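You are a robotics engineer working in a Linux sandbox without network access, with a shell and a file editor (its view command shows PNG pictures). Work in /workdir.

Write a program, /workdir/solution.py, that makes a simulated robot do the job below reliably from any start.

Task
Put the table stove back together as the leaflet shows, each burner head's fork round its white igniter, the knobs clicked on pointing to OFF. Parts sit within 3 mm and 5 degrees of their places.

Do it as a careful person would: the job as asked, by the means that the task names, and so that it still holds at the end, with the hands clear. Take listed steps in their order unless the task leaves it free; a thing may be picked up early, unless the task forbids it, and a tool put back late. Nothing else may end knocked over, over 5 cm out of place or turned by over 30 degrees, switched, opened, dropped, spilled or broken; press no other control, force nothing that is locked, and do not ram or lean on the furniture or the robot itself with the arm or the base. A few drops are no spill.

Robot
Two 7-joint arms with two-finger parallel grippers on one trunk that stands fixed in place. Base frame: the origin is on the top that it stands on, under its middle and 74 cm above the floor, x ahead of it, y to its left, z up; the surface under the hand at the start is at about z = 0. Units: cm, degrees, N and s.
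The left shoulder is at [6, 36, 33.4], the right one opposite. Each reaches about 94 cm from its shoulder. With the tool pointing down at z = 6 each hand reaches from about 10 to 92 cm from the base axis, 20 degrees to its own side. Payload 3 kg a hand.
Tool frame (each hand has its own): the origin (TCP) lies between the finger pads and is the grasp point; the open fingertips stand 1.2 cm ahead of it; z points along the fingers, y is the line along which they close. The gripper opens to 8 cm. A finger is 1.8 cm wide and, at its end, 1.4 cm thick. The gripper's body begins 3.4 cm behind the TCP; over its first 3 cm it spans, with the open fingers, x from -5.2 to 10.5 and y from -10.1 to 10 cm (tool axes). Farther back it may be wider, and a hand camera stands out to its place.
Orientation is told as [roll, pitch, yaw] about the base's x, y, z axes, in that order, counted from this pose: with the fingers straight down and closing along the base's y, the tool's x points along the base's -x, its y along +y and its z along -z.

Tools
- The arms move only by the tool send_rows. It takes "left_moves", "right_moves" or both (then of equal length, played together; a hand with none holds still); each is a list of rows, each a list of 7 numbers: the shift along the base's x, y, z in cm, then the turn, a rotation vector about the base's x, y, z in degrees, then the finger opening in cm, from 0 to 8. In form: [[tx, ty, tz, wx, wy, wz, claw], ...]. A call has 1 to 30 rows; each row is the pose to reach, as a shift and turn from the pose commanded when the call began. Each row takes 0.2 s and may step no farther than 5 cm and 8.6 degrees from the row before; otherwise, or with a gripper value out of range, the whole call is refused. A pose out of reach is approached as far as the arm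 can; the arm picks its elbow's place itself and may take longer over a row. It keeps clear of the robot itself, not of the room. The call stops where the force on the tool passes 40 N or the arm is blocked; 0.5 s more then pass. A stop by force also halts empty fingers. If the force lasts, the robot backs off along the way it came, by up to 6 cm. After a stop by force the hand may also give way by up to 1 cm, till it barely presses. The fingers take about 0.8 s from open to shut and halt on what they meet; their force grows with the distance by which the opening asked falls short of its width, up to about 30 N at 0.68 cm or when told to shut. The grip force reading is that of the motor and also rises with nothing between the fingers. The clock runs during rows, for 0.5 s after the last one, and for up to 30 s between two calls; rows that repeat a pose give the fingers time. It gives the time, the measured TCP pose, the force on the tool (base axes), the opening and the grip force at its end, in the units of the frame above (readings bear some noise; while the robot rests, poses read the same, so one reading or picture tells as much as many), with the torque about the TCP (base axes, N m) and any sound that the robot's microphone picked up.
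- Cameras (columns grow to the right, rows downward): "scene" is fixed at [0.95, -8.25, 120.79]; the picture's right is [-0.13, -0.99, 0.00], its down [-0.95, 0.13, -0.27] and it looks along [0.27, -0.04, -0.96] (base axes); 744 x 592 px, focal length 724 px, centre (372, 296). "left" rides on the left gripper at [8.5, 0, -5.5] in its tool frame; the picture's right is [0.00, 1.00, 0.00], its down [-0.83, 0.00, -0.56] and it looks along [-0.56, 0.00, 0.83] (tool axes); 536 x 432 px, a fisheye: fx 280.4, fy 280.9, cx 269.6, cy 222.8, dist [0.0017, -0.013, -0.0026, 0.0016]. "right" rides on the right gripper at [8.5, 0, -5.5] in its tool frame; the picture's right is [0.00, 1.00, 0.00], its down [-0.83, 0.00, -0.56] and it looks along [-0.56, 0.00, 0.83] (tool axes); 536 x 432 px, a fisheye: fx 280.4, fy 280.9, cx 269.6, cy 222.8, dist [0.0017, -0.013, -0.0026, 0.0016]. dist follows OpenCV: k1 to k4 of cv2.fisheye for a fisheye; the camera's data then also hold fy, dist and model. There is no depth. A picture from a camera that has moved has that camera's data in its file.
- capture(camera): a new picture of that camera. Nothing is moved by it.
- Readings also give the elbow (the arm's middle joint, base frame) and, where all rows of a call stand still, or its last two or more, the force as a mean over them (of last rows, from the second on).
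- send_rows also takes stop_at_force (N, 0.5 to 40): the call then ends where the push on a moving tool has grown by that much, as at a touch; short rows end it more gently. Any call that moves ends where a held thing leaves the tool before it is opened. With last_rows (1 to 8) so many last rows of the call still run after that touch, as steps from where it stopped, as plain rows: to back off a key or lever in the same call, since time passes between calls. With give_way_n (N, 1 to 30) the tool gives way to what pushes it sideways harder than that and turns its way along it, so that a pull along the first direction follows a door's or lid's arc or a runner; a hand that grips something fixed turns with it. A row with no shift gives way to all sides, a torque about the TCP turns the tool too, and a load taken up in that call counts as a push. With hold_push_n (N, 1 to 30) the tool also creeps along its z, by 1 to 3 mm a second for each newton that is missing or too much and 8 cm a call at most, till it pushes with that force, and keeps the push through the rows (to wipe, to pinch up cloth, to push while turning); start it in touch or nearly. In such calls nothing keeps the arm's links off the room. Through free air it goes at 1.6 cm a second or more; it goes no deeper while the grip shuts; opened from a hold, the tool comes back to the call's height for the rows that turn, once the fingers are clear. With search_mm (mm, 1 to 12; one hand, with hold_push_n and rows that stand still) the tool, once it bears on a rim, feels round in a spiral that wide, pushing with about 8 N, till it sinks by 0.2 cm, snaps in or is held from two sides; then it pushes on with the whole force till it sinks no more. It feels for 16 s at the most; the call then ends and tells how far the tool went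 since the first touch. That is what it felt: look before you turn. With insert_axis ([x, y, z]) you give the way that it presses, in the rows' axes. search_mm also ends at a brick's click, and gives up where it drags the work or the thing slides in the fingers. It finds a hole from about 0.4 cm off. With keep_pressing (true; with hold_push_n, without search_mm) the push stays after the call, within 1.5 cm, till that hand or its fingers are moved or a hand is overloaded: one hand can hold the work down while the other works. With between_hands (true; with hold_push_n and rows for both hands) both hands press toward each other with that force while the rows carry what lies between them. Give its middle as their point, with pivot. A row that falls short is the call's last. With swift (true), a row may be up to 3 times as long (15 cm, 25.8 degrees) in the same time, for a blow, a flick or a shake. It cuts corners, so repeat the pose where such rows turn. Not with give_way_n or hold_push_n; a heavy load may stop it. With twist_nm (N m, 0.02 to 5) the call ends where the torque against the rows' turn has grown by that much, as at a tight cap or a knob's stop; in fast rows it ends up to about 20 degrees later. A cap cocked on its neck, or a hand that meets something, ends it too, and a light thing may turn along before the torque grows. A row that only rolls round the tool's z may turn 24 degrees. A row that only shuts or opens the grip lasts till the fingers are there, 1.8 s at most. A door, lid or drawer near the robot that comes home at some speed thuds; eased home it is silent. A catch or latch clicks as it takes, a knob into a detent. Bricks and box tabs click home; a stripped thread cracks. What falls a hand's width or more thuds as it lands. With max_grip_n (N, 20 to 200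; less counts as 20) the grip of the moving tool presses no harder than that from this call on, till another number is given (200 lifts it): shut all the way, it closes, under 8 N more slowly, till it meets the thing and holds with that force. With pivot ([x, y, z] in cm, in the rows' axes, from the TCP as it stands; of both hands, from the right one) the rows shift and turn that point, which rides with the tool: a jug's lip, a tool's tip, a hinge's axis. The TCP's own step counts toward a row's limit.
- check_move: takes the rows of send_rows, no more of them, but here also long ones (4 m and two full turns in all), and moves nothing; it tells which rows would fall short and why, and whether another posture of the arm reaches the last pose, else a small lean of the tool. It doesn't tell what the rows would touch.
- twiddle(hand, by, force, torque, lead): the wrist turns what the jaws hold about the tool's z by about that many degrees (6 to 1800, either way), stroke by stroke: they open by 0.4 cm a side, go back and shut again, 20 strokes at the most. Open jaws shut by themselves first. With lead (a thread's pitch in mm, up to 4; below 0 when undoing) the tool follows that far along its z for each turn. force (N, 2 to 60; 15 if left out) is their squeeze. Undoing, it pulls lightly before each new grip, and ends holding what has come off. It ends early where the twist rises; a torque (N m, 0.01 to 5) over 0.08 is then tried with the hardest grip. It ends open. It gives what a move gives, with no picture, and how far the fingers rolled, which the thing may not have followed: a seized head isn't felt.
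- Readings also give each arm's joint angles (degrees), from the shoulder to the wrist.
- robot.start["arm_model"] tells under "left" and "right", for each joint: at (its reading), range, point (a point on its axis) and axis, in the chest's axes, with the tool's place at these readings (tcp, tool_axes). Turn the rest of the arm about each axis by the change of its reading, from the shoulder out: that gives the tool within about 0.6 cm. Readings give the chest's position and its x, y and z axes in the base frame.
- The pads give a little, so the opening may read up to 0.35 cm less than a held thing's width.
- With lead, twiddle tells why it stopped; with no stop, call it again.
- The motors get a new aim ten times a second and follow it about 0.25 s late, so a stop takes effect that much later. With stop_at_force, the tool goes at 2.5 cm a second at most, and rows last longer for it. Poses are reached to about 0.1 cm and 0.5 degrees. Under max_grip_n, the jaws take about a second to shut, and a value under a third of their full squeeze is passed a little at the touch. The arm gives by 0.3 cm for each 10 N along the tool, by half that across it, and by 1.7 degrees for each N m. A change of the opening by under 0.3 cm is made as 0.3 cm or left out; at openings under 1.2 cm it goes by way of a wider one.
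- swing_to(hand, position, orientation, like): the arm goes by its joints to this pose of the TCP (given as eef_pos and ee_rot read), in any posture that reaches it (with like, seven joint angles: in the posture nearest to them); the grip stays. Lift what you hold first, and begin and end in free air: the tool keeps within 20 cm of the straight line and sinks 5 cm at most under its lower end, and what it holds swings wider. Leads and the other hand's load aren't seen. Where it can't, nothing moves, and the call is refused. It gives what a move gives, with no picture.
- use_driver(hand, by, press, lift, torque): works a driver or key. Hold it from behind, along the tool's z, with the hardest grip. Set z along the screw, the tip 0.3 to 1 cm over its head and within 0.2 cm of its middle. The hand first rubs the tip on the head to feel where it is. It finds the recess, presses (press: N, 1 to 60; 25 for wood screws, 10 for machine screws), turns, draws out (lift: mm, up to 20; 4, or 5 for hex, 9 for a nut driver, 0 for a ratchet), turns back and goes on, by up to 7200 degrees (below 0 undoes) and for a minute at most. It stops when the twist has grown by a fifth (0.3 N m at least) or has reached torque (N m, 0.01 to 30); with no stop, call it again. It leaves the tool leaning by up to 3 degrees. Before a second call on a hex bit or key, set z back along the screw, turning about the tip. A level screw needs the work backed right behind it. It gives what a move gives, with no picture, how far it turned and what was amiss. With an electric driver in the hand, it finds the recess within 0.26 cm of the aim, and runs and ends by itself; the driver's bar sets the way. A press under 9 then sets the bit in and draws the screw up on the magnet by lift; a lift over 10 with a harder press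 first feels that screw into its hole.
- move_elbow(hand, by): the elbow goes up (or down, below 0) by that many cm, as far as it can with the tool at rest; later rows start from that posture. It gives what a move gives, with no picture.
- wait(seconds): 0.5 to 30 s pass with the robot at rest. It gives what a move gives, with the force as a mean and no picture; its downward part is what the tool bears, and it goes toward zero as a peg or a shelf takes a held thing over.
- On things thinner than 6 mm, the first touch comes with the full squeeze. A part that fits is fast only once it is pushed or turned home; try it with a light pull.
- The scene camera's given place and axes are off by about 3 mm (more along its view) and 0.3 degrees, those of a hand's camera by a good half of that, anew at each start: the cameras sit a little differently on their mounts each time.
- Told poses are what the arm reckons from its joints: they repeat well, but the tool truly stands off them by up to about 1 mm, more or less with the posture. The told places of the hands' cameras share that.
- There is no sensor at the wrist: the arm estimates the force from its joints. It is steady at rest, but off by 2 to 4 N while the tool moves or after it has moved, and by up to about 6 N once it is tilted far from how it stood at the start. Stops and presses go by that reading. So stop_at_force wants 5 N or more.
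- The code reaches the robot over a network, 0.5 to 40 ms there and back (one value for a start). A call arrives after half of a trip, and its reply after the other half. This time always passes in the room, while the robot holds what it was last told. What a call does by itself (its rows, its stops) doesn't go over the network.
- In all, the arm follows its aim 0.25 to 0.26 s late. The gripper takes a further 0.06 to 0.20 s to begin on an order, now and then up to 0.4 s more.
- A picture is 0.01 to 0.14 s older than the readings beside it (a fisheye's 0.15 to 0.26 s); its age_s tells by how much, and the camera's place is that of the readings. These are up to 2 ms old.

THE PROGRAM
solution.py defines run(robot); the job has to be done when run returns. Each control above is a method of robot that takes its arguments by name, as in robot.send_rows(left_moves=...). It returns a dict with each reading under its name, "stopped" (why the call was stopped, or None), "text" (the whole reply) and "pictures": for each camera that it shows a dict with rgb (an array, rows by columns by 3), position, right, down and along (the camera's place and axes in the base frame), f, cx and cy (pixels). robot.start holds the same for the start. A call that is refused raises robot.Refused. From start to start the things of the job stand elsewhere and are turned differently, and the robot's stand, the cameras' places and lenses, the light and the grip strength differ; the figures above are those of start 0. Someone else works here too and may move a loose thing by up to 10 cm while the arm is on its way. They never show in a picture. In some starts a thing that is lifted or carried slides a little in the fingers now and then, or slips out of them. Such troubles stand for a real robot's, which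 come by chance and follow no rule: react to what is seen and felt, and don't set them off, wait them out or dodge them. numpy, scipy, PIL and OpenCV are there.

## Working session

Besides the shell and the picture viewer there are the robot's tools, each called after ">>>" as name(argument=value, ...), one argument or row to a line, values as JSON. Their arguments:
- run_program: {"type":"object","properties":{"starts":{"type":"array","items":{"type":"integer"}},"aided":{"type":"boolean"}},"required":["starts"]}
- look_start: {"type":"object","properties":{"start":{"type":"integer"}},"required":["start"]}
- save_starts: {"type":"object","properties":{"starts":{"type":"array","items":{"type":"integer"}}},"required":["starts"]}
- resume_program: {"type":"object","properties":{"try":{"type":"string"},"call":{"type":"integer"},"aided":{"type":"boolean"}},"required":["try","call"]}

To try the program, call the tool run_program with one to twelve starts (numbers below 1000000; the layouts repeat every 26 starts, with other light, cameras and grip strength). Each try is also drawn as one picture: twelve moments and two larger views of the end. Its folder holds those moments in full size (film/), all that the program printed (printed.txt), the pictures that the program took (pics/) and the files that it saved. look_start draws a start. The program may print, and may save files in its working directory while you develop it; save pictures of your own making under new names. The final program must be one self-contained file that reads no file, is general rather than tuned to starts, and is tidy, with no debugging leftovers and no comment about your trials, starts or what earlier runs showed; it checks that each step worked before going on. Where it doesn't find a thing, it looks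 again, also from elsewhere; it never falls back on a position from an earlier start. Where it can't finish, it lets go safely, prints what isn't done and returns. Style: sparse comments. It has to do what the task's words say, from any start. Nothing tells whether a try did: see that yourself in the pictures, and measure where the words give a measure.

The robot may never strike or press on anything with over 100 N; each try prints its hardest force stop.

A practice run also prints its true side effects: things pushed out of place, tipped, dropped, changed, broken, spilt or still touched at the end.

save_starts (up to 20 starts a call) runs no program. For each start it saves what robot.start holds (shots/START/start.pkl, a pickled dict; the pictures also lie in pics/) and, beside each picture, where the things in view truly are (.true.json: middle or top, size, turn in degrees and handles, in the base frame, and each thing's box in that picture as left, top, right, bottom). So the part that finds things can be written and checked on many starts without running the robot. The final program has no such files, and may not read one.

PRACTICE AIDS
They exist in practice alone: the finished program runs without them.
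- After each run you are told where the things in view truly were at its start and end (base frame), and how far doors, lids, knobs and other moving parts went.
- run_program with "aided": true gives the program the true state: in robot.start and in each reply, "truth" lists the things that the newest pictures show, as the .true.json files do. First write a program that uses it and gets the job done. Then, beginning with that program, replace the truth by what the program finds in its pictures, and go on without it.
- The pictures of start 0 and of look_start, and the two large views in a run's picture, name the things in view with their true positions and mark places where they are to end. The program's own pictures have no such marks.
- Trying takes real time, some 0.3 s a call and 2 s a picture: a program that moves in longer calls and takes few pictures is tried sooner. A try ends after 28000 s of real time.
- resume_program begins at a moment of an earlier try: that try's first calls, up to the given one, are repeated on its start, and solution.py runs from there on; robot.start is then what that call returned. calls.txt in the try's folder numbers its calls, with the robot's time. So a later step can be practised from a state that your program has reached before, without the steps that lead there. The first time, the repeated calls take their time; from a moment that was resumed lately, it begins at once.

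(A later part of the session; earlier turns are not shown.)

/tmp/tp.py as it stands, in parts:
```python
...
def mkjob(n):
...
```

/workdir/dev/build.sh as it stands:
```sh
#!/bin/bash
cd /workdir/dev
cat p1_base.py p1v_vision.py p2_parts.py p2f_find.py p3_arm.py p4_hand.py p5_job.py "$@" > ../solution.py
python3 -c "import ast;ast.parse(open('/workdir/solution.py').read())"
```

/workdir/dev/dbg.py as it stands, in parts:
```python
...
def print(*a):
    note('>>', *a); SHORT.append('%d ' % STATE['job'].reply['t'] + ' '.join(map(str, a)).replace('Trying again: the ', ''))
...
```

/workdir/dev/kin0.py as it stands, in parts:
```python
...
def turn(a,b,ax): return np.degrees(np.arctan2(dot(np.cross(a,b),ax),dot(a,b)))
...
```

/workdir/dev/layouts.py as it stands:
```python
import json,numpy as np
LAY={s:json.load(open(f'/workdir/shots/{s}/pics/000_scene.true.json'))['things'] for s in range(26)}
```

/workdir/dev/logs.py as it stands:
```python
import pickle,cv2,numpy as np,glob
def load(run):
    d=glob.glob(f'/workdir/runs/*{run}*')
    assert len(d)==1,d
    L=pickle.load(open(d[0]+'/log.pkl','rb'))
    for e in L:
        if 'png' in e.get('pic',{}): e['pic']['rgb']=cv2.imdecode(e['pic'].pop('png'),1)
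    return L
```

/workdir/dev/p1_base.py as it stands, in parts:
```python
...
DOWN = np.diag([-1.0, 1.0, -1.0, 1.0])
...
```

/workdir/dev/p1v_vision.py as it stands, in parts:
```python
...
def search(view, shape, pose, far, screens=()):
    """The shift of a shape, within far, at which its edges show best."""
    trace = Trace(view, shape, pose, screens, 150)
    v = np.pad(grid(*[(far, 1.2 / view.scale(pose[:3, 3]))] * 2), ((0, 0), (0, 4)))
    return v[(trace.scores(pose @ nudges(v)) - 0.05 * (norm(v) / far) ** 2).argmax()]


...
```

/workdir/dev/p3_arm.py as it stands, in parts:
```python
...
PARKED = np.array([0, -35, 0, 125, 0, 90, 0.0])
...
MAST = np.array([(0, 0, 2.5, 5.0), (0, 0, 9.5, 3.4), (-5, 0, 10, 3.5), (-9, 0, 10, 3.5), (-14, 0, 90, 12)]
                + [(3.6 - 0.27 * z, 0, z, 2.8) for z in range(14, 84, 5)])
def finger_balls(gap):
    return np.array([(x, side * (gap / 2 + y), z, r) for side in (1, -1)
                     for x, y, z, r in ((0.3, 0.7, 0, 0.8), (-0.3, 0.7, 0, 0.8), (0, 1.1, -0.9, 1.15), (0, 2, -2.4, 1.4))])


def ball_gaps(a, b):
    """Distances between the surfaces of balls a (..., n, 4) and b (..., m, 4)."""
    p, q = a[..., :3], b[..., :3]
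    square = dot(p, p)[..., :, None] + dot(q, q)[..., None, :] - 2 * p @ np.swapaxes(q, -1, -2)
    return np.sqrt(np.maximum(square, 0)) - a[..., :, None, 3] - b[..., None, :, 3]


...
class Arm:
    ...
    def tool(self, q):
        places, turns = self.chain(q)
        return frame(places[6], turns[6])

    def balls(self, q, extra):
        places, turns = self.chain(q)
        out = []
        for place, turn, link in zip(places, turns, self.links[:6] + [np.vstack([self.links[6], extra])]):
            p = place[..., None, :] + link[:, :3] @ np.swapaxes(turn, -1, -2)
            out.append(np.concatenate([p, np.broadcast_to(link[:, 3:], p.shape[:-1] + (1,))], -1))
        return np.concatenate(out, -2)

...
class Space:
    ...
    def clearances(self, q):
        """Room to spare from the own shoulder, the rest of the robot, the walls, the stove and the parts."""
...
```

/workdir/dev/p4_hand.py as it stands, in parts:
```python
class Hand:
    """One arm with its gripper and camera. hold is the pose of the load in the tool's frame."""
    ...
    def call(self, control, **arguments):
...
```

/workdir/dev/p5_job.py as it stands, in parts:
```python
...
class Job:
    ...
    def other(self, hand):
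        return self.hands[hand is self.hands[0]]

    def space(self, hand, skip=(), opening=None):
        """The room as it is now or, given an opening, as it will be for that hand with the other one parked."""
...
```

```bash
cd /workdir/dev && cat > /tmp/c1.py <<'E'
exec(open('/tmp/tp.py').read().split("if __name__")[0])
from logs import load
import glob,re
j=mkjob(0)
def pairs(h,q,gap):
    a=h.arm; B=a.balls(q,finger_balls(gap)); ends=np.cumsum([len(l) for l in a.links]); link=np.searchsorted(ends,np.arange(len(B)),'right')
    o=j.other(h).arm; out=[]
    for nm,O,sel in (('mast',MAST,link>0),('ofoot',o.foot,link>0),('oarm',o.balls(PARKED,finger_balls(8)),link>0),('foot',a.foot,link>3),('own01',B[link<2],link>3)):
        g=ball_gaps(B[sel],O); i,k=np.unravel_index(g.argmin(),g.shape); out.append((g.min(),f'{nm}{k} L{link[sel][i]}#{np.flatnonzero(sel)[i]-np.r_[0,ends][link[sel][i]]} {g.min():.1f}'))
    return [s for _,s in sorted(out)[:3]]
if __name__=='__main__':
  for run in sorted(glob.glob('/workdir/runs/014_*'))+['/workdir/runs/013_start38']:
    T=open(run+'/trace.txt').read().split('\n'); L=pickle.load(open(run+'/log.pkl','rb'))
    for i,l in enumerate(T):
        if "meet the robot's body" in l and 'send_rows' in l:
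            m=next((re.search(r'#(\d+) locate',x) for x in T[i+1:i+3] if re.search(r'#(\d+) locate',x)),None)
            if m:
                e=L[int(m[1])]; h=j.hands[e['cam']=='left']; print(run[-2:],e['cam'],e['tool'][:3,3],e['q'].round(),e['gap'],pairs(h,e['q'],e['gap']))
E
python3 /tmp/c1.py
```

```text
29 right [ 17.4 -44.2   7.7] [ -28.    9.  -26.  166. -156.  -18.   -7.] 5.48 ['foot2 L6#20 4.3', 'own010 L6#21 4.5', 'mast8 L1#0 24.4']
29 right [ 17.4 -44.2   7.7] [ -28.    9.  -26.  166. -156.  -18.   -7.] 5.48 ['foot2 L6#20 4.3', 'own010 L6#21 4.5', 'mast8 L1#0 24.4']
29 right [ 17.3 -44.3   9.8] [  -5.    6.  -47.  165. -161.  -23.   -3.] 5.48 ['own012 L6#2 4.1', 'foot2 L6#4 4.8', 'mast8 L1#0 22.5']
29 right [ 17.3 -44.3   9.8] [  -5.    6.  -47.  165. -161.  -23.   -3.] 5.48 ['own012 L6#2 4.1', 'foot2 L6#4 4.8', 'mast8 L1#0 22.5']
29 left [ 18.3 -26.    5.4] [-60.  40. -19. 107.  21.  36.  73.] 7.08 ['oarm5 L5#2 2.9', 'ofoot1 L6#4 4.9', 'mast8 L4#3 12.8']
29 left [ 18.4 -26.1   5.6] [-55.  42. -25. 106.  27.  38.  24.] 7.08 ['oarm5 L5#2 2.8', 'ofoot1 L6#4 4.9', 'mast8 L4#3 13.2']
29 left [ 18.5 -26.    5.6] [-52.  42. -27. 106.  29.  39.  68.] 7.08 ['oarm5 L5#2 3.0', 'ofoot1 L6#4 5.1', 'mast8 L4#3 13.4']
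29 left [ 20.7 -25.9   4.3] [-46.  46. -31. 104.  27.  40. -88.] 7.08 ['ofoot2 L6#6 4.6', 'oarm0 L6#6 5.9', 'mast7 L4#3 16.4']
29 left [ 17.1 -26.    9.1] [ -15.   99.  -90.  101.   88.   87. -115.] 7.08 ['oarm0 L6#6 2.7', 'ofoot2 L6#6 3.8', 'mast7 L4#4 18.2']
29 left [ 17.3 -25.9   5.7] [-25.  56. -50. 114.   7.  24. -96.] 7.08 ['oarm0 L6#6 4.0', 'ofoot2 L6#6 4.5', 'mast0 L6#8 17.2']
33 right [18.9 20.9  8.8] [  52.   30.   25.  119.  -22.   34. -194.] 2.51 ['oarm0 L6#6 4.8', 'ofoot2 L6#6 4.9', 'mast7 L4#4 11.3']
33 right [19.  20.8  8.7] [  52.   31.   24.  119.  -22.   34. -194.] 2.51 ['oarm0 L6#6 4.8', 'ofoot2 L6#6 4.9', 'mast7 L4#4 11.3']
37 left [ 24.8 -40.9   5.3] [-48.  75. -52.  64.  68.  58. -55.] 5.55 ['oarm1 L4#4 3.3', 'ofoot1 L6#6 4.2', 'mast9 L2#2 18.4']
37 left [ 24.7 -40.9   5.2] [-52.  69. -39.  66.  51.  49. 144.] 5.55 ['oarm1 L4#4 3.4', 'ofoot2 L6#9 4.0', 'mast9 L2#2 16.6']
37 left [ 24.  -40.7  12.9] [-29.  72. -60.  85.  61.  27. 190.] 5.55 ['oarm0 L6#8 3.1', 'ofoot2 L6#8 4.2', 'own019 L4#0 21.2']
37 left [ 24.7 -40.8   5.2] [-50.  72. -46.  64.  62.  55. -54.] 5.55 ['oarm1 L4#4 3.1', 'ofoot1 L6#6 4.3', 'mast9 L2#2 17.3']
37 left [ 24.8 -41.    5.2] [-52.  69. -38.  66.  51.  48. 145.] 5.55 ['oarm1 L4#4 3.3', 'ofoot2 L6#9 4.0', 'mast9 L2#2 16.4']
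37 left [ 24.  -40.6  13. ] [-30.  71. -59.  85.  60.  27. 189.] 5.55 ['oarm0 L6#8 3.0', 'ofoot2 L6#8 4.2', 'own019 L4#0 21.1']
37 left [ 24.8 -40.8   5.2] [-50.  72. -47.  64.  62.  55. -54.] 5.55 ['oarm1 L4#4 3.1', 'ofoot1 L6#6 4.3', 'mast9 L2#2 17.4']
43 left [ 20.9 -22.7  11.1] [-66.  28.  -9. 115.   7.  38. -48.] 2.42 ['oarm5 L4#4 3.8', 'ofoot2 L6#20 4.8', 'mast9 L4#3 13.2']
43 left [ 23.2 -25.9  11. ] [-59.  34. -17. 106.  14.  42.  -6.] 2.42 ['oarm5 L4#4 2.7', 'ofoot2 L6#20 4.8', 'mast9 L4#2 16.5']
46 right [17.8 24.   4.5] [ 70.  37.   8. 112.  -9.  32.  85.] 5.71 ['oarm5 L5#2 3.2', 'ofoot2 L6#21 3.8', 'mast8 L4#3 11.1']
46 right [17.8 24.   4.5] [ 68.  37.  11. 112. -13.  32.  87.] 5.71 ['oarm5 L5#2 3.1', 'ofoot2 L6#21 3.7', 'mast8 L4#3 11.1']
46 right [17.8 24.   4.5] [ 66.  38.  12. 112. -14.  32.  88.] 5.71 ['oarm5 L5#2 3.2', 'ofoot2 L6#21 3.8', 'mast8 L4#3 11.2']
46 right [17.8 24.   4.4] [ 67.  38.  12. 112. -14.  32.  88.] 5.71 ['oarm5 L5#2 3.2', 'ofoot2 L6#21 3.8', 'mast8 L4#3 11.2']
46 right [17.8 24.   4.5] [ 71.  37.   8. 112.  -9.  32.  85.] 5.71 ['oarm5 L5#2 3.3', 'ofoot2 L6#21 3.9', 'mast8 L4#3 11.1']
46 right [17.8 24.   4.4] [ 67.  38.  11. 112. -13.  32.  87.] 5.71 ['oarm5 L5#2 3.2', 'ofoot2 L6#21 3.8', 'mast8 L4#3 11.2']
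46 right [17.7 23.7  3.9] [ 71.  37.   8. 113.  -9.  31.  85.] 5.71 ['oarm5 L5#2 3.5', 'ofoot2 L6#21 3.8', 'mast8 L4#3 10.9']
46 right [17.9 24.   4.6] [ 71.  37.   7. 112.  -9.  31.  85.] 5.71 ['oarm5 L5#2 3.0', 'ofoot2 L6#21 3.7', 'mast8 L4#3 10.9']
46 right [17.8 24.   4.5] [ 71.  37.   8. 112.  -9.  32.  85.] 5.71 ['oarm5 L5#2 3.2', 'ofoot2 L6#21 3.8', 'mast8 L4#3 11.1']
47 left [ 19.6 -40.5   5. ] [-46.  77. -53.  63.  38.  56.  70.] 2.52 ['oarm5 L4#4 3.4', 'ofoot1 L6#20 4.4', 'mast9 L2#2 18.9']
47 left [ 20.5 -40.8   5.7] [-46.  77. -54.  62.  40.  56.  65.] 2.52 ['oarm5 L4#4 3.5', 'ofoot1 L6#20 4.5', 'mast9 L2#2 19.1']
50 left [ 24.5 -35.8   7.3] [-35.  78. -67.  73.  70.  71.  22.] 2.46 ['oarm5 L4#4 3.9', 'ofoot2 L6#20 4.6', 'own019 L4#0 21.8']
50 left [ 24.9 -35.9   7.5] [-37.  75. -63.  73.  67.  68. 202.] 2.46 ['oarm5 L4#4 3.8', 'ofoot2 L6#8 4.7', 'own019 L4#0 21.7']
50 left [ 23.1 -35.3  11.5] [-28.  71. -67.  85.  64.  58. 198.] 2.46 ['oarm0 L6#8 4.1', 'ofoot2 L6#8 4.9', 'own019 L4#0 21.2']
50 left [ 24.4 -35.8   6.9] [-35.  80. -69.  72.  73.  72.  23.] 2.46 ['oarm5 L4#4 3.8', 'ofoot2 L6#20 4.6', 'own019 L4#0 21.8']
50 left [ 24.4 -35.8   6.8] [-37.  77. -64.  73.  68.  69.  23.] 2.46 ['oarm5 L4#4 3.7', 'ofoot2 L6#20 4.5', 'own019 L4#0 21.8']
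50 left [ 23.1 -35.3  10.7] [-28.  73. -67.  84.  65.  59. 201.] 2.46 ['oarm0 L6#8 4.4', 'ofoot2 L6#8 5.0', 'own019 L4#0 21.2']
50 left [ 23.1 -35.4   5.7] [-43.  65. -46.  78.  48.  55.  33.] 2.46 ['oarm5 L4#4 3.3', 'ofoot2 L6#20 4.5', 'mast10 L2#2 21.2']
50 left [ 23.1 -35.4  11.1] [-29.  72. -67.  84.  64.  59. 202.] 2.46 ['oarm0 L6#8 4.4', 'ofoot2 L6#8 5.1', 'own019 L4#0 21.2']
50 left [ 23.1 -35.4  10.9] [-29.  72. -66.  84.  64.  58. 202.] 2.46 ['oarm0 L6#8 4.3', 'ofoot2 L6#8 5.0', 'own019 L4#0 21.2']
38 left [ 17.1 -24.3   6.3] [-68.  33. -10. 121.  10.  15. 184.] 2.47 ['ofoot2 L6#6 4.3', 'oarm0 L6#6 4.5', 'mast8 L4#3 8.4']
```

```bash
cd /workdir/dev && cat > /tmp/c2.py <<'E'
exec(open('/tmp/c1.py').read().split("if __name__=='__main__':\n  for run")[0])
neg,pos=[],[]
for run in sorted(glob.glob('/workdir/runs/01[34]_*')):
    T=open(run+'/trace.txt').read().split('\n'); L=pickle.load(open(run+'/log.pkl','rb')); bad=set()
    for i,l in enumerate(T):
        if "meet the robot's body" in l and 'send_rows' in l:
            m=next((re.search(r'#(\d+) locate',x) for x in T[i+1:i+3] if re.search(r'#(\d+) locate',x)),None)
            if m: bad.add(int(m[1]))
    for i,e in enumerate(L): (neg if i in bad else pos).append((e['cam']=='left',e['q'],e['gap'],run[-2:],i))
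pickle.dump((neg,pos),open('/tmp/np.pkl','wb'))
E
python3 /tmp/c2.py; cat > /tmp/c3.py <<'E'
exec(open('/tmp/tp.py').read().split("if __name__")[0])
neg,pos=pickle.load(open('/tmp/np.pkl','rb')); j=mkjob(0)
def B(s):
    a=j.hands[s[0]].arm; ends=np.cumsum([len(l) for l in a.links]); return a.balls(s[1],finger_balls(s[2]))[ends[3]:]
def dist(b,cx,h):
    return min((np.hypot(np.hypot(b[:,0]-cx,b[:,1]-y),np.maximum(b[:,2]-h,0))-b[:,3]).min() for y in (36,-36))
N=[B(s) for s in neg]; P=[B(s) for s in pos]
for cx in (3,4.5,6,7):
    for h in (8,11,14,17,20):
        d=np.array([dist(b,cx,h) for b in N]); p=np.sort([dist(b,cx,h) for b in P])
        print(cx,h,'neg %.1f..%.1f sd %.2f'%(d.min(),d.max(),d.std()),'pos',p[:8])
E
python3 /tmp/c3.py
```

```text
3 8 neg 11.6..15.2 sd 1.18 pos [11.1 11.2 12.4 12.4 12.4 12.5 12.5 12.8]
3 11 neg 11.3..13.9 sd 0.92 pos [11.  11.1 11.6 12.1 12.2 12.3 12.4 12.5]
3 14 neg 10.3..13.4 sd 0.81 pos [11.  11.1 11.4 11.8 11.9 12.1 12.3 12.3]
3 17 neg 9.9..13.4 sd 0.78 pos [11.  11.1 11.4 11.5 11.5 11.6 11.8 11.9]
3 20 neg 9.9..13.4 sd 0.83 pos [10.4 10.4 11.  11.  11.1 11.4 11.8 11.8]
4.5 8 neg 11.0..14.0 sd 0.96 pos [10.6 10.7 11.2 11.6 11.8 11.9 11.9 12. ]
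4.5 11 neg 10.7..12.7 sd 0.63 pos [10.5 10.5 10.8 10.9 11.4 11.4 11.4 11.6]
4.5 14 neg 9.6..12.1 sd 0.54 pos [10.5 10.5 10.7 10.8 11.  11.  11.  11.1]
4.5 17 neg 9.2..12.1 sd 0.56 pos [10.5 10.5 10.6 10.6 10.7 10.7 10.8 10.8]
4.5 20 neg 9.2..12.1 sd 0.68 pos [ 9.7  9.7 10.3 10.3 10.4 10.4 10.5 10.5]
6 8 neg 10.0..12.9 sd 0.94 pos [10.  10.2 10.3 10.5 10.7 10.8 11.  11. ]
6 11 neg 9.7..11.4 sd 0.51 pos [ 9.6 10.2 10.2 10.2 10.2 10.3 10.4 10.4]
6 14 neg 9.0..11.0 sd 0.46 pos [ 9.5  9.6  9.8  9.9 10.1 10.2 10.2 10.2]
6 17 neg 8.6..11.0 sd 0.50 pos [ 9.1  9.2  9.5  9.5  9.5  9.6 10.  10. ]
6 20 neg 8.6..11.0 sd 0.63 pos [8.8 8.8 9.  9.1 9.1 9.1 9.1 9.2]
7 8 neg 9.1..12.2 sd 1.04 pos [ 9.2  9.3 10.  10.  10.1 10.1 10.2 10.3]
7 11 neg 8.8..10.7 sd 0.57 pos [8.8 9.2 9.5 9.6 9.6 9.6 9.7 9.9]
7 14 neg 8.5..10.3 sd 0.49 pos [8.7 8.8 9.  9.1 9.2 9.3 9.3 9.4]
7 17 neg 7.9..10.3 sd 0.53 pos [8.2 8.2 8.6 8.7 8.7 8.8 9.2 9.2]
7 20 neg 7.8..10.3 sd 0.63 pos [7.8 7.9 8.2 8.2 8.2 8.3 8.6 8.7]
```

```bash
cd /workdir/dev && cat >> /tmp/c3.py <<'E'
print()
def per(b,cx=6,h=11):
    return np.min([(np.hypot(np.hypot(b[:,0]-cx,b[:,1]-y),np.maximum(b[:,2]-h,0))-b[:,3]) for y in (36,-36)],0)
off=6+4
for h in (11,13):
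  seen=set()
  for tag,S,BB in (('neg',neg,N),('pos',pos,P)):
    rows=[]
    for s,b in zip(S,BB):
        d=per(b,6,h); k=np.argsort(d)[:3]
        key=(s[3],k[0],round(d[k[0]],0))
        if d.min()<11.6 and (tag,key) not in seen: seen.add((tag,key)); rows.append((k[0]-off,'%s %s z%.0f '%(s[3],'LR'[not s[0]],b[k[0],2])+' '.join('%d:%.1f'%(i-off,d[i]) for i in k)))
    print(h,tag,' | '.join(r for _,r in sorted(rows)))
E
python3 /tmp/c3.py | tail -4
```

```text
11 neg 29 R z16 4:11.0 20:11.4 25:11.4 | 29 L z12 6:10.4 20:12.5 21:12.7 | 29 L z16 6:10.9 26:13.9 28:14.3 | 33 R z15 6:11.1 7:15.0 8:16.1 | 37 L z10 6:10.3 21:11.9 19:12.6 | 38 L z15 6:10.5 8:10.7 10:11.6 | 37 L z18 8:10.6 9:12.6 10:12.9 | 50 L z13 8:10.6 9:11.3 10:12.4 | 37 L z14 9:10.1 8:10.7 3:11.4 | 29 R z13 20:10.2 18:10.5 4:10.6 | 43 L z17 20:11.2 21:12.6 18:13.5 | 47 L z10 20:10.4 18:10.9 4:11.4 | 50 L z12 20:10.4 21:10.9 18:12.0 | 50 L z13 20:10.6 21:11.3 18:12.2 | 46 R z14 21:9.8 20:9.9 6:10.3
11 pos 29 R z16 4:11.0 20:11.3 25:11.3 | 31 R z8 4:11.5 5:11.5 11:12.5 | 28 R z10 6:11.3 -6:14.6 7:15.4 | 29 R z15 6:11.1 26:11.4 28:11.8 | 30 R z10 6:11.5 21:11.8 20:12.1 | 31 R z10 6:11.2 7:15.4 -6:17.2 | 45 L z10 6:10.2 21:11.7 20:12.1 | 45 R z14 6:10.7 22:14.2 24:14.6 | 46 L z12 6:11.5 7:15.3 -6:15.4 | 47 R z16 6:10.4 22:12.4 26:12.7 | 31 L z8 8:10.2 9:10.8 10:12.8 | 41 R z13 8:10.2 9:10.7 10:12.9 | 41 R z9 8:11.1 9:11.5 10:11.7 | 30 R z13 9:11.0 8:11.3 3:12.8 | 33 L z13 9:11.5 8:11.8 11:12.3 | 37 R z13 9:10.4 8:10.7 11:12.0 | 41 R z12 9:9.6 8:10.0 3:11.4 | 29 R z13 20:10.4 18:10.7 4:10.8 | 31 L z9 20:11.5 21:11.8 6:12.5 | 38 L z10 20:10.2 21:10.8 18:11.0 | 29 L z14 21:10.7 20:10.8 2:12.9 | 29 R z13 21:11.5 20:11.8 2:13.2 | 31 L z13 21:10.6 20:10.9 2:12.4 | 43 L z13 21:11.5 20:11.8 19:12.3
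13 neg 29 L z11 4:10.8 5:10.9 11:11.7 | 29 R z16 4:10.4 20:10.9 18:11.0 | 29 L z13 5:10.8 4:10.8 19:12.0 | 29 L z12 6:10.4 21:12.5 20:12.5 | 29 L z17 6:9.4 20:9.9 18:10.6 | 33 R z15 6:10.6 7:14.3 8:15.8 | 37 L z10 6:10.3 21:11.5 -6:11.8 | 38 L z15 6:10.0 8:10.7 9:11.2 | 37 L z18 8:9.8 9:11.5 10:12.1 | 50 L z13 8:10.5 9:10.6 10:12.2 | 50 L z17 8:10.6 10:12.0 9:12.2 | 37 L z14 9:9.7 3:10.5 8:10.7 | 29 R z13 20:10.0 4:10.3 18:10.3 | 43 L z17 20:10.5 21:11.5 18:12.9 | 47 L z10 20:10.4 18:10.9 21:11.2 | 50 L z13 20:10.4 21:10.6 18:12.1 | 46 R z14 21:9.4 20:9.8 6:10.3 | 46 R z14 21:9.5 20:9.9 6:10.3 | 50 L z16 21:10.3 20:10.3 19:11.9
13 pos 29 L z9 4:10.7 5:11.1 18:12.9 | 29 R z16 4:10.4 20:10.8 18:10.9 | 31 R z8 4:11.5 5:11.5 1:12.4 | 28 R z10 6:11.3 -6:13.3 7:15.4 | 29 R z15 6:10.7 26:11.4 28:11.8 | 30 R z10 6:11.5 21:11.7 20:12.1 | 31 R z10 6:11.2 7:15.4 -6:16.1 | 45 R z14 6:10.3 22:14.2 7:14.6 | 46 L z12 6:11.5 -6:14.0 7:15.2 | 47 R z16 6:9.8 22:12.4 26:12.7 | 31 L z8 8:10.2 9:10.8 10:12.8 | 37 L z20 8:10.7 9:12.7 10:12.9 | 41 R z13 8:10.1 9:10.1 3:12.5 | 41 R z9 8:11.1 9:11.4 10:11.7 | 30 R z13 9:11.0 8:11.3 3:12.3 | 33 L z13 9:11.4 8:11.8 3:12.1 | 37 R z13 9:10.3 8:10.7 3:11.4 | 41 R z17 9:10.0 8:10.0 3:12.3 | 43 R z14 9:11.5 8:11.9 3:12.9 | 29 R z13 20:10.1 18:10.4 4:10.5 | 31 L z14 20:11.5 21:12.3 18:12.9 | 31 L z9 20:11.5 21:11.7 6:12.5 | 38 L z10 20:10.2 21:10.6 18:11.0 | 29 L z14 21:10.4 20:10.8 2:12.1 | 29 R z13 21:11.4 20:11.8 2:12.6 | 31 L z13 21:10.5 20:10.9 2:11.8 | 43 L z13 21:11.4 20:11.8 2:12.1 | 29 L z15 22:11.6 24:11.8 23:11.9
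```

```bash
cd /workdir/dev && cat > /tmp/c4.py <<'E'
exec(open('/tmp/c3.py').read().split("N=[B")[0])
import glob,re
def per(b,cx=6,h=12):
    return np.min([(np.hypot(np.hypot(b[:,0]-cx,b[:,1]-y),np.maximum(b[:,2]-h,0))-b[:,3]) for y in (36,-36)])
for f in sorted(glob.glob('/workdir/runs/01[34]_*/trace.txt')):
    T=open(f).read().split('\n')
    for i,l in enumerate(T):
        m=re.search(r'the (\w+) arm refused.*\[(.*?)\] \[(.*?)\]',l)
        if m and "robot's body" not in T[i+1]:
            a,b=(np.array(m[k].split(),float) for k in (2,3)); left=m[1]=='left'; arm=j.hands[left].arm
            Q=np.linspace(a,b,30); d=[per(B((left,q,5))) for q in Q]; P=np.array([arm.tool(q)[:3,3] for q in Q])
            sp=j.space(j.hands[left]); cl=sp.clearances(Q)
            print(f[-12:-10],m[1][0],a,b,'foot %.1f %.1f min %.1f'%(d[0],d[-1],min(d)),'z %.0f %.0f [%.0f %.0f]'%(P[0,2],P[-1,2],P[:,2].min(),P[:,2].max()),cl.min(0)[:2], P[-1])
E
python3 /tmp/c4.py | tr -s ' '
```

```text
34 r [ -35. 3. 18. 146. -158. -26. -78.] [ 24. -4. -15. 166. -47. 9. -94.] foot 24.3 22.4 min 22.3 z 15 12 [12 15] [ 6.6 19.9] [ 40.8 -26. 11.9]
29 l [-56. 26. -24. 117. 4. 30. 40.] [-59. 41. -19. 114. 11. 18. 37.] foot 13.1 10.8 min 10.6 z 15 4 [4 15] [25.1 1. ] [ 17.1 -26.1 3.6]
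31 l [ 50. 11. -18. 160. -154. -22. 186.] [-34. 3. 4. 152. 24. 16. 127.] foot 11.4 32.3 min 11.4 z 8 14 [8 14] [ 3.5 20. ] [44.7 12.5 14.1]
31 l [ 36. 24. -62. 148. -90. -26. 208.] [-14. 3. -15. 152. 27. 17. 125.] foot 30.0 31.9 min 30.0 z 11 14 [11 14] [12.9 20. ] [44.7 13.1 13.9]
39 r [ -21. 13. -29. 159. -153. -24. -5.] [ -5. -2. -11. 167. -68. 0. -77.] foot 13.0 19.3 min 13.0 z 8 11 [8 11] [ 4.1 20.5] [ 40.6 -37.2 11.2]
39 r [ 49. 13. -60. 148. -140. -14. 4.] [ 14. 6. 12. 141. 0. 45. -173.] foot 24.5 40.2 min 24.5 z 11 14 [11 14] [ 9.8 19.9] [ 45.1 -16.5 14.3]
39 r [ 48. 11. -34. 145. -126. -22. -56.] [ 33. 6. -7. 141. 3. 46. -175.] foot 31.0 39.9 min 30.2 z 13 14 [13 16] [12.5 20.3] [ 44.8 -16.8 14.1]
39 r [ 67. 33. -48. 112. -162. -33. -3.] [ 48. 1. -31. 155. -43. 11. -100.] foot 43.2 28.4 min 28.4 z 15 15 [14 16] [11.6 20.8] [ 47.3 -20.2 14.5]
39 r [ 80. 31. -66. 129. -137. -28. 5.] [ 33. 6. -7. 141. 3. 46. -175.] foot 34.9 39.9 min 34.5 z 14 14 [13 14] [15.8 18.8] [ 44.8 -16.8 14.1]
39 r [ 65. 36. -46. 108. -163. -33. 12.] [ -57. -3. 18. 157. -154. -30. 57.] foot 45.0 14.9 min 14.9 z 15 15 [12 15] [ 4.2 19.9] [ 28. -44.1 15.1]
39 r [ 6. 11. -32. 155. -160. -17. 60.] [ 16. 0. -25. 168. -79. -2. -33.] foot 12.7 17.7 min 12.7 z 8 10 [8 10] [ 2.5 19.9] [ 37.4 -31.5 9.6]
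39 r [ 40. 10. -36. 149. -156. -12. 58.] [ 31. -2. -16. 158. -4. 24. -141.] foot 19.3 32.2 min 19.3 z 9 13 [9 13] [ 8.7 20.2] [ 43.7 -25.7 12.8]
39 r [ 51. 24. -39. 124. -164. -33. 30.] [ 36. 2. -10. 150. 0. 27. -187.] foot 33.6 36.6 min 33.4 z 13 14 [13 17] [15. 20.5] [ 45.5 -16.9 14.2]
41 r [ 18. 16. -25. 162. 139. -19. -21.] [ 51. 7. -16. 153. -12. -1. 17.] foot 9.9 32.0 min 9.9 z 8 14 [8 14] [ 1.6 19.9] [44.9 -7.1 14.4]
43 l [ 3. 10. 36. 157. 158. -16. 26.] [ -6. 2. 23. 167. 91. -5. 68.] foot 17.0 17.6 min 17.0 z 8 9 [8 9] [ 2.4 20.1] [36.2 34.5 9. ]
43 l [-22. 7. 32. 155. 136. -10. 16.] [-10. -1. 16. 167. 50. 6. 90.] foot 21.9 20.6 min 20.1 z 9 10 [9 10] [ 5.1 20. ] [40.6 34.5 10. ]
43 l [-61. 24. 68. 146. 128. -22. 3.] [-24. 5. -9. 145. 2. 29. 175.] foot 25.2 39.0 min 25.2 z 10 15 [9 15] [ 9.2 20.1] [44.9 10.6 14.5]
43 l [-51. 8. 20. 152. 114. -12. 72.] [-49. 4. 13. 158. 56. 4. 103.] foot 26.2 24.1 min 23.6 z 11 11 [11 12] [ 8.7 17.6] [35.5 7.5 11.4]
44 l [ 28. 12. 28. 160. 154. -22. 6.] [-23. -3. 3. 155. 2. 26. -3.] foot 13.1 31.5 min 13.1 z 8 15 [7 15] [ 5.2 20. ] [44.9 21.8 15. ]
44 l [ -65. 32. 65. 129. 139. -32. -119.] [-31. 0. -3. 152. 3. 15. -5.] foot 31.6 35.7 min 31.1 z 13 17 [11 17] [14.4 20.3] [44.7 9.7 16.8]
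44 l [ -79. 36. 59. 128. 111. -33. -118.] [-63. 1. 27. 156. 33. 14. -50.] foot 35.0 29.0 min 28.8 z 11 14 [11 14] [12.2 17.2] [39.6 9.4 13.5]
44 l [ -98. 42. 74. 135. 93. -33. -119.] [-47. 0. 13. 152. 2. 15. -5.] foot 35.1 35.7 min 29.9 z 13 17 [11 17] [12.9 9.9] [44.7 9.8 16.8]
44 l [ -75. 21. 44. 140. 101. -24. -112.] [-46. 2. 10. 146. 24. 28. -85.] foot 31.1 36.5 min 30.3 z 11 17 [11 17] [13. 19.3] [44.6 9.1 16.6]
45 r [ 67. 47. -99. 144. 55. 61. -1.] [ 63. 80. -95. 169. 53. 101. -59.] foot 37.7 14.6 min 14.6 z 21 15 [15 21] [ 0. 16.7] [ 13.7 -49.6 15.1]
45 r [ 74. 46. -114. 173. 32. 76. -37.] [ 63. 80. -95. 169. 53. 101. -59.] foot 14.3 14.6 min 14.3 z 15 15 [15 16] [-0.1 16.5] [ 13.7 -49.6 15.1]
45 r [ 54. 74. -70. 166. 73. 88. -58.] [ 63. 80. -95. 169. 53. 101. -59.] foot 10.7 14.6 min 10.7 z 5 15 [5 15] [ 0. 16.7] [ 13.7 -49.6 15.1]
```

```bash
cd /workdir/runs; awk '$1>225 && $1<266' 014_start39/trace.txt | cut -c1-250; awk '$2>238 && $2<265' 014_start39/calls.txt; grep -n "swing_to\|REFUSED" 014_start31/trace.txt | cut -c1-200 | head; awk '$2>210 && $2<232' 014_start31/calls.txt
```

```text
 238.7   #33 match small burner head 0.67 err [ 0.03 -0.01 -0.  ] yaw 0.2 tilt 0.0/0 true [20.4, -46.3, 0.9]
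 241.5   #34 locate 0.66 moved [-0.01 -0.01] -0.09
 250.2   #35 inspect small burner head 0.78 err [ 0.01  0.09 -0.02] yaw -0.4 tilt 0.3/0 true [20.4, -46.4, 7.4] gap 3.8
 250.2    REFUSED swing_to the right arm refused a move: it found no way there; nothing moved [ -21.   13.  -29.  159. -153.  -24.   -5.] [ -5.  -2. -11. 167. -68.   0. -77.]
 257.1    REFUSED swing_to the right arm refused a move: it found no way there; nothing moved [  49.   13.  -60.  148. -140.  -14.    4.] [  14.    6.   12.  141.    0.   45. -173.]
 263.5      send_rows right [ 53.5  -26.29  13.75] F [-0.9, -1.1, -0.9] gap 3.8 | None | ['right hand out of reach, approached as far as the arm can: row 3 (row 3: joint 5, 6 at its end (1 is at the shoulder); short by 0.4 cm and 2.0 degrees)']
 264.2      send_rows right [ 53.48 -26.3   13.73] F [-1.0, -1.1, -0.9] gap 3.8 | None | ['right hand out of reach, approached as far as the arm can: row 1 (row 1: joint 5, 6 at its end (1 is at the shoulder); short by 0.8 cm and 4.0 degrees)']
 265.0      send_rows right [ 53.38 -26.2   13.72] F [-1.4, -0.5, 0.0] gap 3.8 | None | ['right hand out of reach, approached as far as the arm can: row 1 (row 1: joint 5, 6 at its end (1 is at the shoulder); short by 0.8 cm and 3.0 degrees)']
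 265.7      send_rows right [ 53.27 -26.13  13.7 ] F [-0.7, 0.1, -0.4] gap 3.8 | None | ['right hand out of reach, approached as far as the arm can: row 1 (row 1: joint 5, 6 at its end (1 is at the shoulder); short by 0.9 cm and 3.0 degrees)']
139 238.7 s wait
140 238.8 s capture
141 240.5 s swing_to
142 241.5 s wait
143 241.6 s capture
144 242.4 s send_rows
145 244.5 s send_rows
146 246.1 s send_rows
147 247.8 s send_rows
148 249.1 s swing_to
149 250.2 s wait
150 250.2 s capture
151 252.6 s send_rows
152 253.8 s send_rows
153 254.9 s send_rows
154 256.1 s send_rows
155 257.1 s send_rows
156 258.2 s send_rows
157 259.4 s send_rows
158 260.3 s send_rows
159 261.2 s send_rows
160 262.4 s send_rows
161 263.5 s send_rows
162 264.2 s send_rows
42: 219.6    REFUSED swing_to the left arm refused a move: it found no way there; nothing moved [  50.   11.  -18.  160. -154.  -22.  186.] [-34.   3.   4. 152.  24.  16. 127.]
56: 240.6    REFUSED swing_to the left arm refused a move: it found no way there; nothing moved [ 36.  24. -62. 148. -90. -26. 208.] [-14.   3. -15. 152.  27.  17. 125.]
191: 638.1      swing_to right [20.15 20.57 16.08] F [0.1, -0.4, -1.0] gap 1.03 | None | ['stops so far: 1, the hardest at 40 N']
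194: 641.1      swing_to right [35.13 -1.   15.07] F [-0.1, -0.8, 0.0] gap 1.03 | None | ['stops so far: 1, the hardest at 40 N']
211: 659.2      swing_to right [ 41.77 -36.06  51.59] F [0.9, -0.7, -1.2] gap 1.81 | None | ['stops so far: 1, the hardest at 40 N']
125 210.1 s swing_to
126 211.2 s wait
127 211.2 s capture
128 212.0 s send_rows
129 214.1 s send_rows
130 215.4 s send_rows
131 217.3 s send_rows
132 218.6 s swing_to
133 219.6 s wait
134 219.6 s capture
135 221.9 s send_rows
136 223.7 s send_rows
137 225.4 s send_rows
138 227.1 s send_rows
139 228.8 s send_rows
140 229.7 s send_rows
141 230.6 s send_rows
142 231.5 s send_rows
```

```bash
cd /workdir/dev && cat > exp.py <<'E'

def run(robot):
    job = Job.__new__(Job); job.robot = robot; job.reply = robot.start
    import types
    st = dict(robot.start); st.update(arm_model=MODEL, pictures=PICS)
    job.robot = types.SimpleNamespace(start=st, Refused=robot.Refused, swing_to=robot.swing_to, send_rows=robot.send_rows)
    h = Hand(job, "right")
    def sw(q):
        tool = h.arm.tool(q); turn = Rotation.from_matrix((tool @ DOWN)[:3, :3]).as_euler("xyz", degrees=True)
        try:
            h.call("swing_to", hand=h.name, position=tool[:3, 3].tolist(), orientation=turn.tolist(), like=(q * h.arm.sign).tolist())
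            print('ok', q.round(), h.q.round(), tool[:3, 3].round(1)); return True
        except Refusal as e:
            print('NO', q.round(), tool[:3, 3].round(1)); return False
    a = h.q
    for b in ([-5., -2, -11, 167, -68, 0, -77], [14., 6, 12, 141, 0, 45, -173]):
        for q in np.linspace(a, b, 7)[1:]: sw(q)
        a = np.array(b)
E
python3 - <<'E'
import pickle,numpy as np
s=pickle.load(open('/workdir/shots/13/start.pkl','rb'))
def pl(x):
    if isinstance(x,dict): return {k:pl(v) for k,v in x.items() if k!='rgb'}
    return x.tolist() if isinstance(x,np.ndarray) else x
open('/workdir/dev/model.py','w').write('MODEL=%r\nPICS=%r\n'%(pl(s['arm_model']),pl(s['pictures'])))
print(s['arm_model']['right']['range'])
E
./build.sh model.py exp.py
```

```text
[[-164.0, 164.0], [-99.0, 99.0], [-164.0, 164.0], [6.0, 174.0], [-164.0, 164.0], [-33.0, 179.0], [-209.0, 119.0]]
```

>>> resume_program(
  try="014_start39",
  call=150,
)

```text
start 39: the program ran to its end; ended at 263 s after 12 calls; force stops 0; side effects: th head small is still touched; picture: runs/015_start39/film.png
truly, at the start (base frame, cm): table stove middle [43.4, -6.6, 4.0], turned -87.0 degrees; large drip pan middle [15.5, 18.9, 0.7], turned -62.0 degrees; large burner head middle [27.3, 40.6, 0.9], turned -96.0 degrees; large flame crown middle [13.8, -8.9, 0.6], turned -104.0 degrees; large burner cap middle [53.1, 42.2, 0.7], turned -18.0 degrees; large pan support middle [43.5, 24.0, 2.6], turned -97.0 degrees; small drip pan middle [27.3, -33.2, 0.7], turned -1.0 degrees; small burner head middle [20.4, -46.3, 0.9], turned -176.0 degrees; small flame crown middle [22.4, 5.2, 0.6], turned -173.0 degrees; small burner cap middle [54.9, -49.6, 0.7], turned -112.0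 degrees; small pan support middle [42.9, -38.7, 2.6], turned -169.0 degrees; coffee pot ring middle [22.3, -12.8, 0.6], turned -1.0 degrees; gas knob middle [15.4, 1.3, 1.4], turned -140.0 degrees; gas knob middle [25.2, -21.2, 1.4], turned -170.0 degrees; leaflet middle [67.4, -8.0, 13.3], turned -90.0 degrees
truly, at the end (base frame, cm): table stove middle [43.4, -6.6, 4.0], turned -87.0 degrees; large drip pan middle [44.1, 3.2, 6.7], turned -87.0 degrees; large burner head middle [44.8, 3.2, 7.2], turned -88.0 degrees; large flame crown middle [13.8, -8.9, 0.6], turned -104.0 degrees; large burner cap middle [53.1, 42.2, 0.7], turned -18.0 degrees; large pan support middle [43.5, 24.0, 2.6], turned -97.0 degrees; small drip pan middle [45.2, -16.7, 6.7], turned -87.0 degrees; small burner head middle [45.7, -16.4, 13.7], turned -86.0 degrees; small flame crown middle [22.4, 5.2, 0.6], turned -173.0 degrees; small burner cap middle [54.9, -49.6, 0.7], turned -112.0 degrees; small pan support middle [45.8, -47.2, 2.6], turned -170.0 degrees; coffee pot ring middle [22.3, -12.8, 0.6], turned -1.0 degrees; gas knob middle [15.4, 1.3, 1.4], turned -140.0 degrees; gas knob middle [25.2, -21.2, 1.4], turned -170.0 degrees; leaflet middle [67.4, -8.0, 13.3], turned -90.0 degrees
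ok [ -18.   10.  -26.  161. -139.  -20.  -17.] [ -18.   10.  -27.  160. -139.  -20.  -16.] [ 25.7 -44.    7.9]
ok [ -16.    8.  -23.  162. -125.  -16.  -29.] [ -20.    8.  -19.  161. -128.  -15.  -26.] [ 30.3 -42.4   8.3]
ok [ -13.    5.  -20.  163. -111.  -12.  -41.] [ -14.    6.  -20.  163. -110.  -12.  -42.] [ 34.2 -41.    8.9]
ok [-10.   3. -17. 164. -96.  -8. -53.] [-13.   3. -14. 164. -98.  -8. -51.] [ 37.2 -39.7   9.7]
ok [ -8.   0. -14. 166. -82.  -4. -65.] [-10.   0. -12. 166. -83.  -4. -64.] [ 39.3 -38.5  10.5]
ok [ -5.  -2. -11. 167. -68.   0. -77.] [ -6.  -2. -10. 167. -67.  -0. -78.] [ 40.6 -37.3  11.2]
ok [ -2.  -1.  -7. 163. -57.   8. -93.] [ -2.  -1.  -7. 163. -56.   8. -93.] [ 43.8 -36.9  11.5]
ok [   1.    1.   -3.  158.  -45.   15. -109.] [   1.    1.   -3.  158.  -46.   15. -109.] [ 46.2 -35.2  12. ]
ok [   4.    2.    0.  154.  -34.   22. -125.] [   4.    2.    1.  154.  -35.   23. -124.] [ 47.6 -32.2  12.5]
ok [   8.    3.    4.  150.  -23.   30. -141.] [   7.    3.    5.  150.  -22.   30. -141.] [ 48.  -28.1  13. ]
ok [  11.    5.    8.  145.  -11.   38. -157.] [   9.    5.   10.  145.  -12.   37. -157.] [ 47.2 -22.8  13.5]
ok [  14.    6.   12.  141.    0.   45. -173.] [  11.    6.   15.  141.   -0.   45. -173.] [ 45.1 -16.5  14.3]
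```

```bash
cd /workdir/runs; awk '$1>355 && $1<470' 014_start41/trace.txt | cut -c1-330; echo; grep -B3 -A3 "passed its limit" 014_start31/trace.txt | cut -c1-220; echo; grep -B12 -A3 "knob does not sit" 014_start37/trace.txt | cut -c1-200; grep -h -B1 "slipped out" 014_*/trace.txt | grep -v '^--' | cut -c1-130 | paste - - | tr -s ' ' | sed 's/F \[.*gap//; s/| the held.*>>//'
```

```text
 355.6   #51 match large burner cap 0.91 err [0.04 0.05 0.  ] yaw 0.0 tilt 0.0/0 true [34.4, 53.9, 0.7]
 359.3   #52 locate 0.86 moved [-0.04  0.04] -0.00
 367.8   #53 inspect large burner cap 0.74 err [-0.02  0.04  0.07] yaw 0.0 tilt 0.2/0 true [34.5, 54.0, 14.1] gap 5.64
 374.0      swing_to left [50.07 18.97 15.44] F [0.5, 2.4, 0.8] gap 0.05 | the held thing left the tool; the commanded pose is now the measured o | []
 374.0 >> Trying again: the large burner cap slipped out of the fingers.
 399.8 stove [42.92  2.94] 0.9 score 0.87 cpu 0.6
 399.8 parts cpu 8 [('lcap', [21.0, 9.0], 0.94), ('scap', [46.0, -41.0], 0.82), ('lsupport', [55.0, 37.0], 0.79), ('ssupport', [52.0, -28.0], 0.78), ('gknob', [13.0, 8.0], 0.81), ('gknob', [26.0, -22.0], 0.81)]
 399.8 PLAN large burner cap [20.87  8.99  0.  ] right 15 [0.   0.   0.12] 0 cpu 1.3
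 416.5   #60 match large burner cap 0.76 err [-29.43 -10.21  -6.4 ] yaw 0.0 tilt 0.0/13 true [50.3, 19.2, 7.1]
 418.9   #61 locate 0.61 moved [-0.05  0.05] -0.00
 427.2   #62 inspect large burner cap 0.76 err [-28.79 -10.05   6.88] yaw 0.0 tilt 2.3/13 true [50.3, 19.2, 7.1] gap 5.51
 430.5   #63 inspect large burner cap 0.83 err [-4.98 -6.62  8.19] yaw 0.0 tilt 3.1/13 true [50.3, 19.2, 7.1] gap 5.51
 430.5   #63 sight_stove 0.77 moved [ 0.05 -0.05] 0.04
 430.5   #63 sight 0.42 moved [-0.06 -0.03] -0.00
 432.9   #64 inspect large burner cap 0.70 err [-5.43 -6.6   4.37] yaw 0.0 tilt 0.3/13 true [50.3, 19.2, 7.1] gap 5.51
 437.8      send_rows right [43.72 12.64 10.08] F [-0.8, 1.0, -0.5] gap 5.51 | the force on the tool changed by as much as was asked; the commanded p | []
 437.8   high 0.34
 440.1   #65 inspect large burner cap 0.80 err [-5.37 -6.62  5.72] yaw 0.0 tilt 4.9/13 true [50.3, 19.2, 7.1] gap 5.51
 442.4   #66 inspect large burner cap 0.79 err [-5.34 -6.56  8.27] yaw 0.0 tilt 0.1/13 true [50.3, 19.2, 7.1] gap 5.51
 442.4   #66 sight_stove 0.75 moved [-0.02  0.01] 0.00
 442.4   #66 sight 0.50 moved [ 0.   -0.02] -0.00
 444.8   #67 inspect large burner cap 0.80 err [-5.45 -6.66  4.4 ] yaw 0.0 tilt 0.1/13 true [50.3, 19.2, 7.1] gap 5.51
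 449.8      send_rows right [43.53 12.54 10.05] F [-1.6, 1.2, -0.6] gap 5.51 | the force on the tool changed by as much as was asked; the commanded p | []
 449.8   high 0.32
 452.1   #68 inspect large burner cap 0.79 err [-5.34 -6.61  5.72] yaw 0.0 tilt 4.2/13 true [50.3, 19.2, 7.1] gap 5.51
 455.2   #69 inspect large burner cap 0.64 err [-5.47 -6.63  8.33] yaw 0.0 tilt 0.1/13 true [50.3, 19.2, 7.1] gap 5.51
 455.2   #69 sight_stove 0.80 moved [ 0.01 -0.08] -0.03
 455.2   #69 sight 0.52 moved [0.   0.04] 0.00
 457.7   #70 inspect large burner cap 0.68 err [-5.44 -6.61  4.35] yaw 0.0 tilt 0.2/13 true [50.3, 19.2, 7.1] gap 5.51
 462.9      send_rows right [43.56 11.69 10.04] F [0.7, 0.0, -1.0] gap 5.51 | the force on the tool changed by as much as was asked; the commanded p | []
 462.9   high 0.37
 465.2   #71 inspect large burner cap 0.67 err [-5.3  -6.61  5.7 ] yaw 0.0 tilt 3.5/13 true [50.3, 19.2, 7.1] gap 5.51
 465.2 >> Trying again: the large burner cap does not go home.

 620.7 PLAN gas knob [20.01 20.49  0.  ] right 0 [0.   0.   1.42] 0 cpu 0.3
 629.1   #94 match gas knob 0.76 err [-0.04  0.01  0.01] yaw 0.2 tilt 0.0/0 true [20.2, 20.6, 1.4]
 631.4   #95 locate 0.83 moved [0.03 0.01] 0.12
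 635.3      send_rows right [20.22 20.6   2.6 ] F [0.6, -0.3, 0.7] gap 1.03 | the force on the tool passed its limit at 40 N (the readings are from  | ['stops so far: 1, the hardest at 40 N']
 637.0      send_rows right [20.2  20.59  5.64] F [1.2, 0.0, -1.1] gap 1.03 | None | ['stops so far: 1, the hardest at 40 N']
 638.1      swing_to right [20.15 20.57 16.08] F [0.1, -0.4, -1.0] gap 1.03 | None | ['stops so far: 1, the hardest at 40 N']
 639.1      wait right [20.18 20.58 16.08] F [0.0, -0.5, -0.9] gap 1.03 | None | ['stops so far: 1, the hardest at 40 N']

 815.2 PLAN gas knob [12.69 -9.24  0.  ] left 0 [0.   0.   1.42] 0 cpu 0.4
 823.4   #121 match gas knob 0.75 err [0.06 0.01 0.01] yaw 0.4 tilt 0.0/0 true [12.7, -9.2, 1.4]
 826.8   #122 locate 0.78 moved [0.02 0.03] -0.49
 835.4   #123 inspect gas knob 0.82 err [ 0.1  -0.01  0.02] yaw -3.5 tilt 1.5/1 true [12.7, -9.2, 14.8] gap 1.02
 841.1   #124 inspect gas knob 0.75 err [-0.22  0.1   0.34] yaw 2.1 tilt 1.3/2 true [33.9, 5.8, 13.3] gap 1.0
 841.1   #124 sight_stove 0.87 moved [ 0.17 -0.02] 0.03
 843.7   #125 inspect gas knob 0.76 err [-0.06  0.05  0.08] yaw 1.2 tilt 0.4/2 true [34.2, 5.8, 9.8] gap 1.0
 847.4      send_rows left [34.16  5.8  10.68] F [-0.3, -0.4, 0.4] gap 1.0 | the force on the tool changed by as much as was asked; the commanded p | []
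 847.4   high 1.29
 851.5      send_rows left [33.88  5.9   9.49] F [0.2, 0.3, 2.8] gap 1.0 | it sank and bears again, or is held from two sides; the commanded pose | ['the left tool went since the first touch: [-0.27, 
 855.6   #126 sight_stove 0.85 moved [-0.02  0.02] 0.01
 855.6   #126 verify gas knob 0.76 err [ 0.09  0.08 -0.06] yaw -2.9 tilt 0.9/0 true [33.8, 5.8, 7.5] gap 1.8
 855.6 >> Trying again: the gas knob does not sit right.
 855.6 PLAN gas knob [33.91  5.89  6.03] left 0 [0.   0.   1.42] 0 cpu 0.1
 859.3   #127 match gas knob 0.71 err [ 0.07  0.05 -0.06] yaw 2.5 tilt 0.9/0 true [33.8, 5.8, 7.5]
 861.5   #128 locate 0.79 moved [0.02 0.01] -0.34
 579.7 send_rows right [18.8 21. 5.6]  0.0  Trying again: the gas knob slipped out of the fingers.
 183.0 swing_to right [29.03 17.26 14.52]  0.05  Trying again: the large burner head slipped out of the fingers.
 374.0 swing_to left [50.07 18.97 15.44]  0.05  Trying again: the large burner cap slipped out of the fingers.
 574.6 send_rows left [ 44.54 -30.41 7.2 ]  0.0  Trying again: the small pan support slipped out of the fingers.
 667.3 swing_to right [12.61 7.62 13. ]  0.32  Trying again: the coffee pot ring slipped out of the fingers.
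 94.4 swing_to right [34.7 29.97 11.52]  0.0  Trying again: the large drip pan slipped out of the fingers.
 183.6 swing_to left [30.91 58.29 10.9 ]  0.65  Trying again: the large burner head slipped out of the fingers.
 261.8 swing_to left [46.53 56.12 14.26]  0.0  Trying again: the large burner head slipped out of the fingers.
 175.6 swing_to right [51.06 26.62 13.56]  0.0  Trying again: the large burner head slipped out of the fingers.
```

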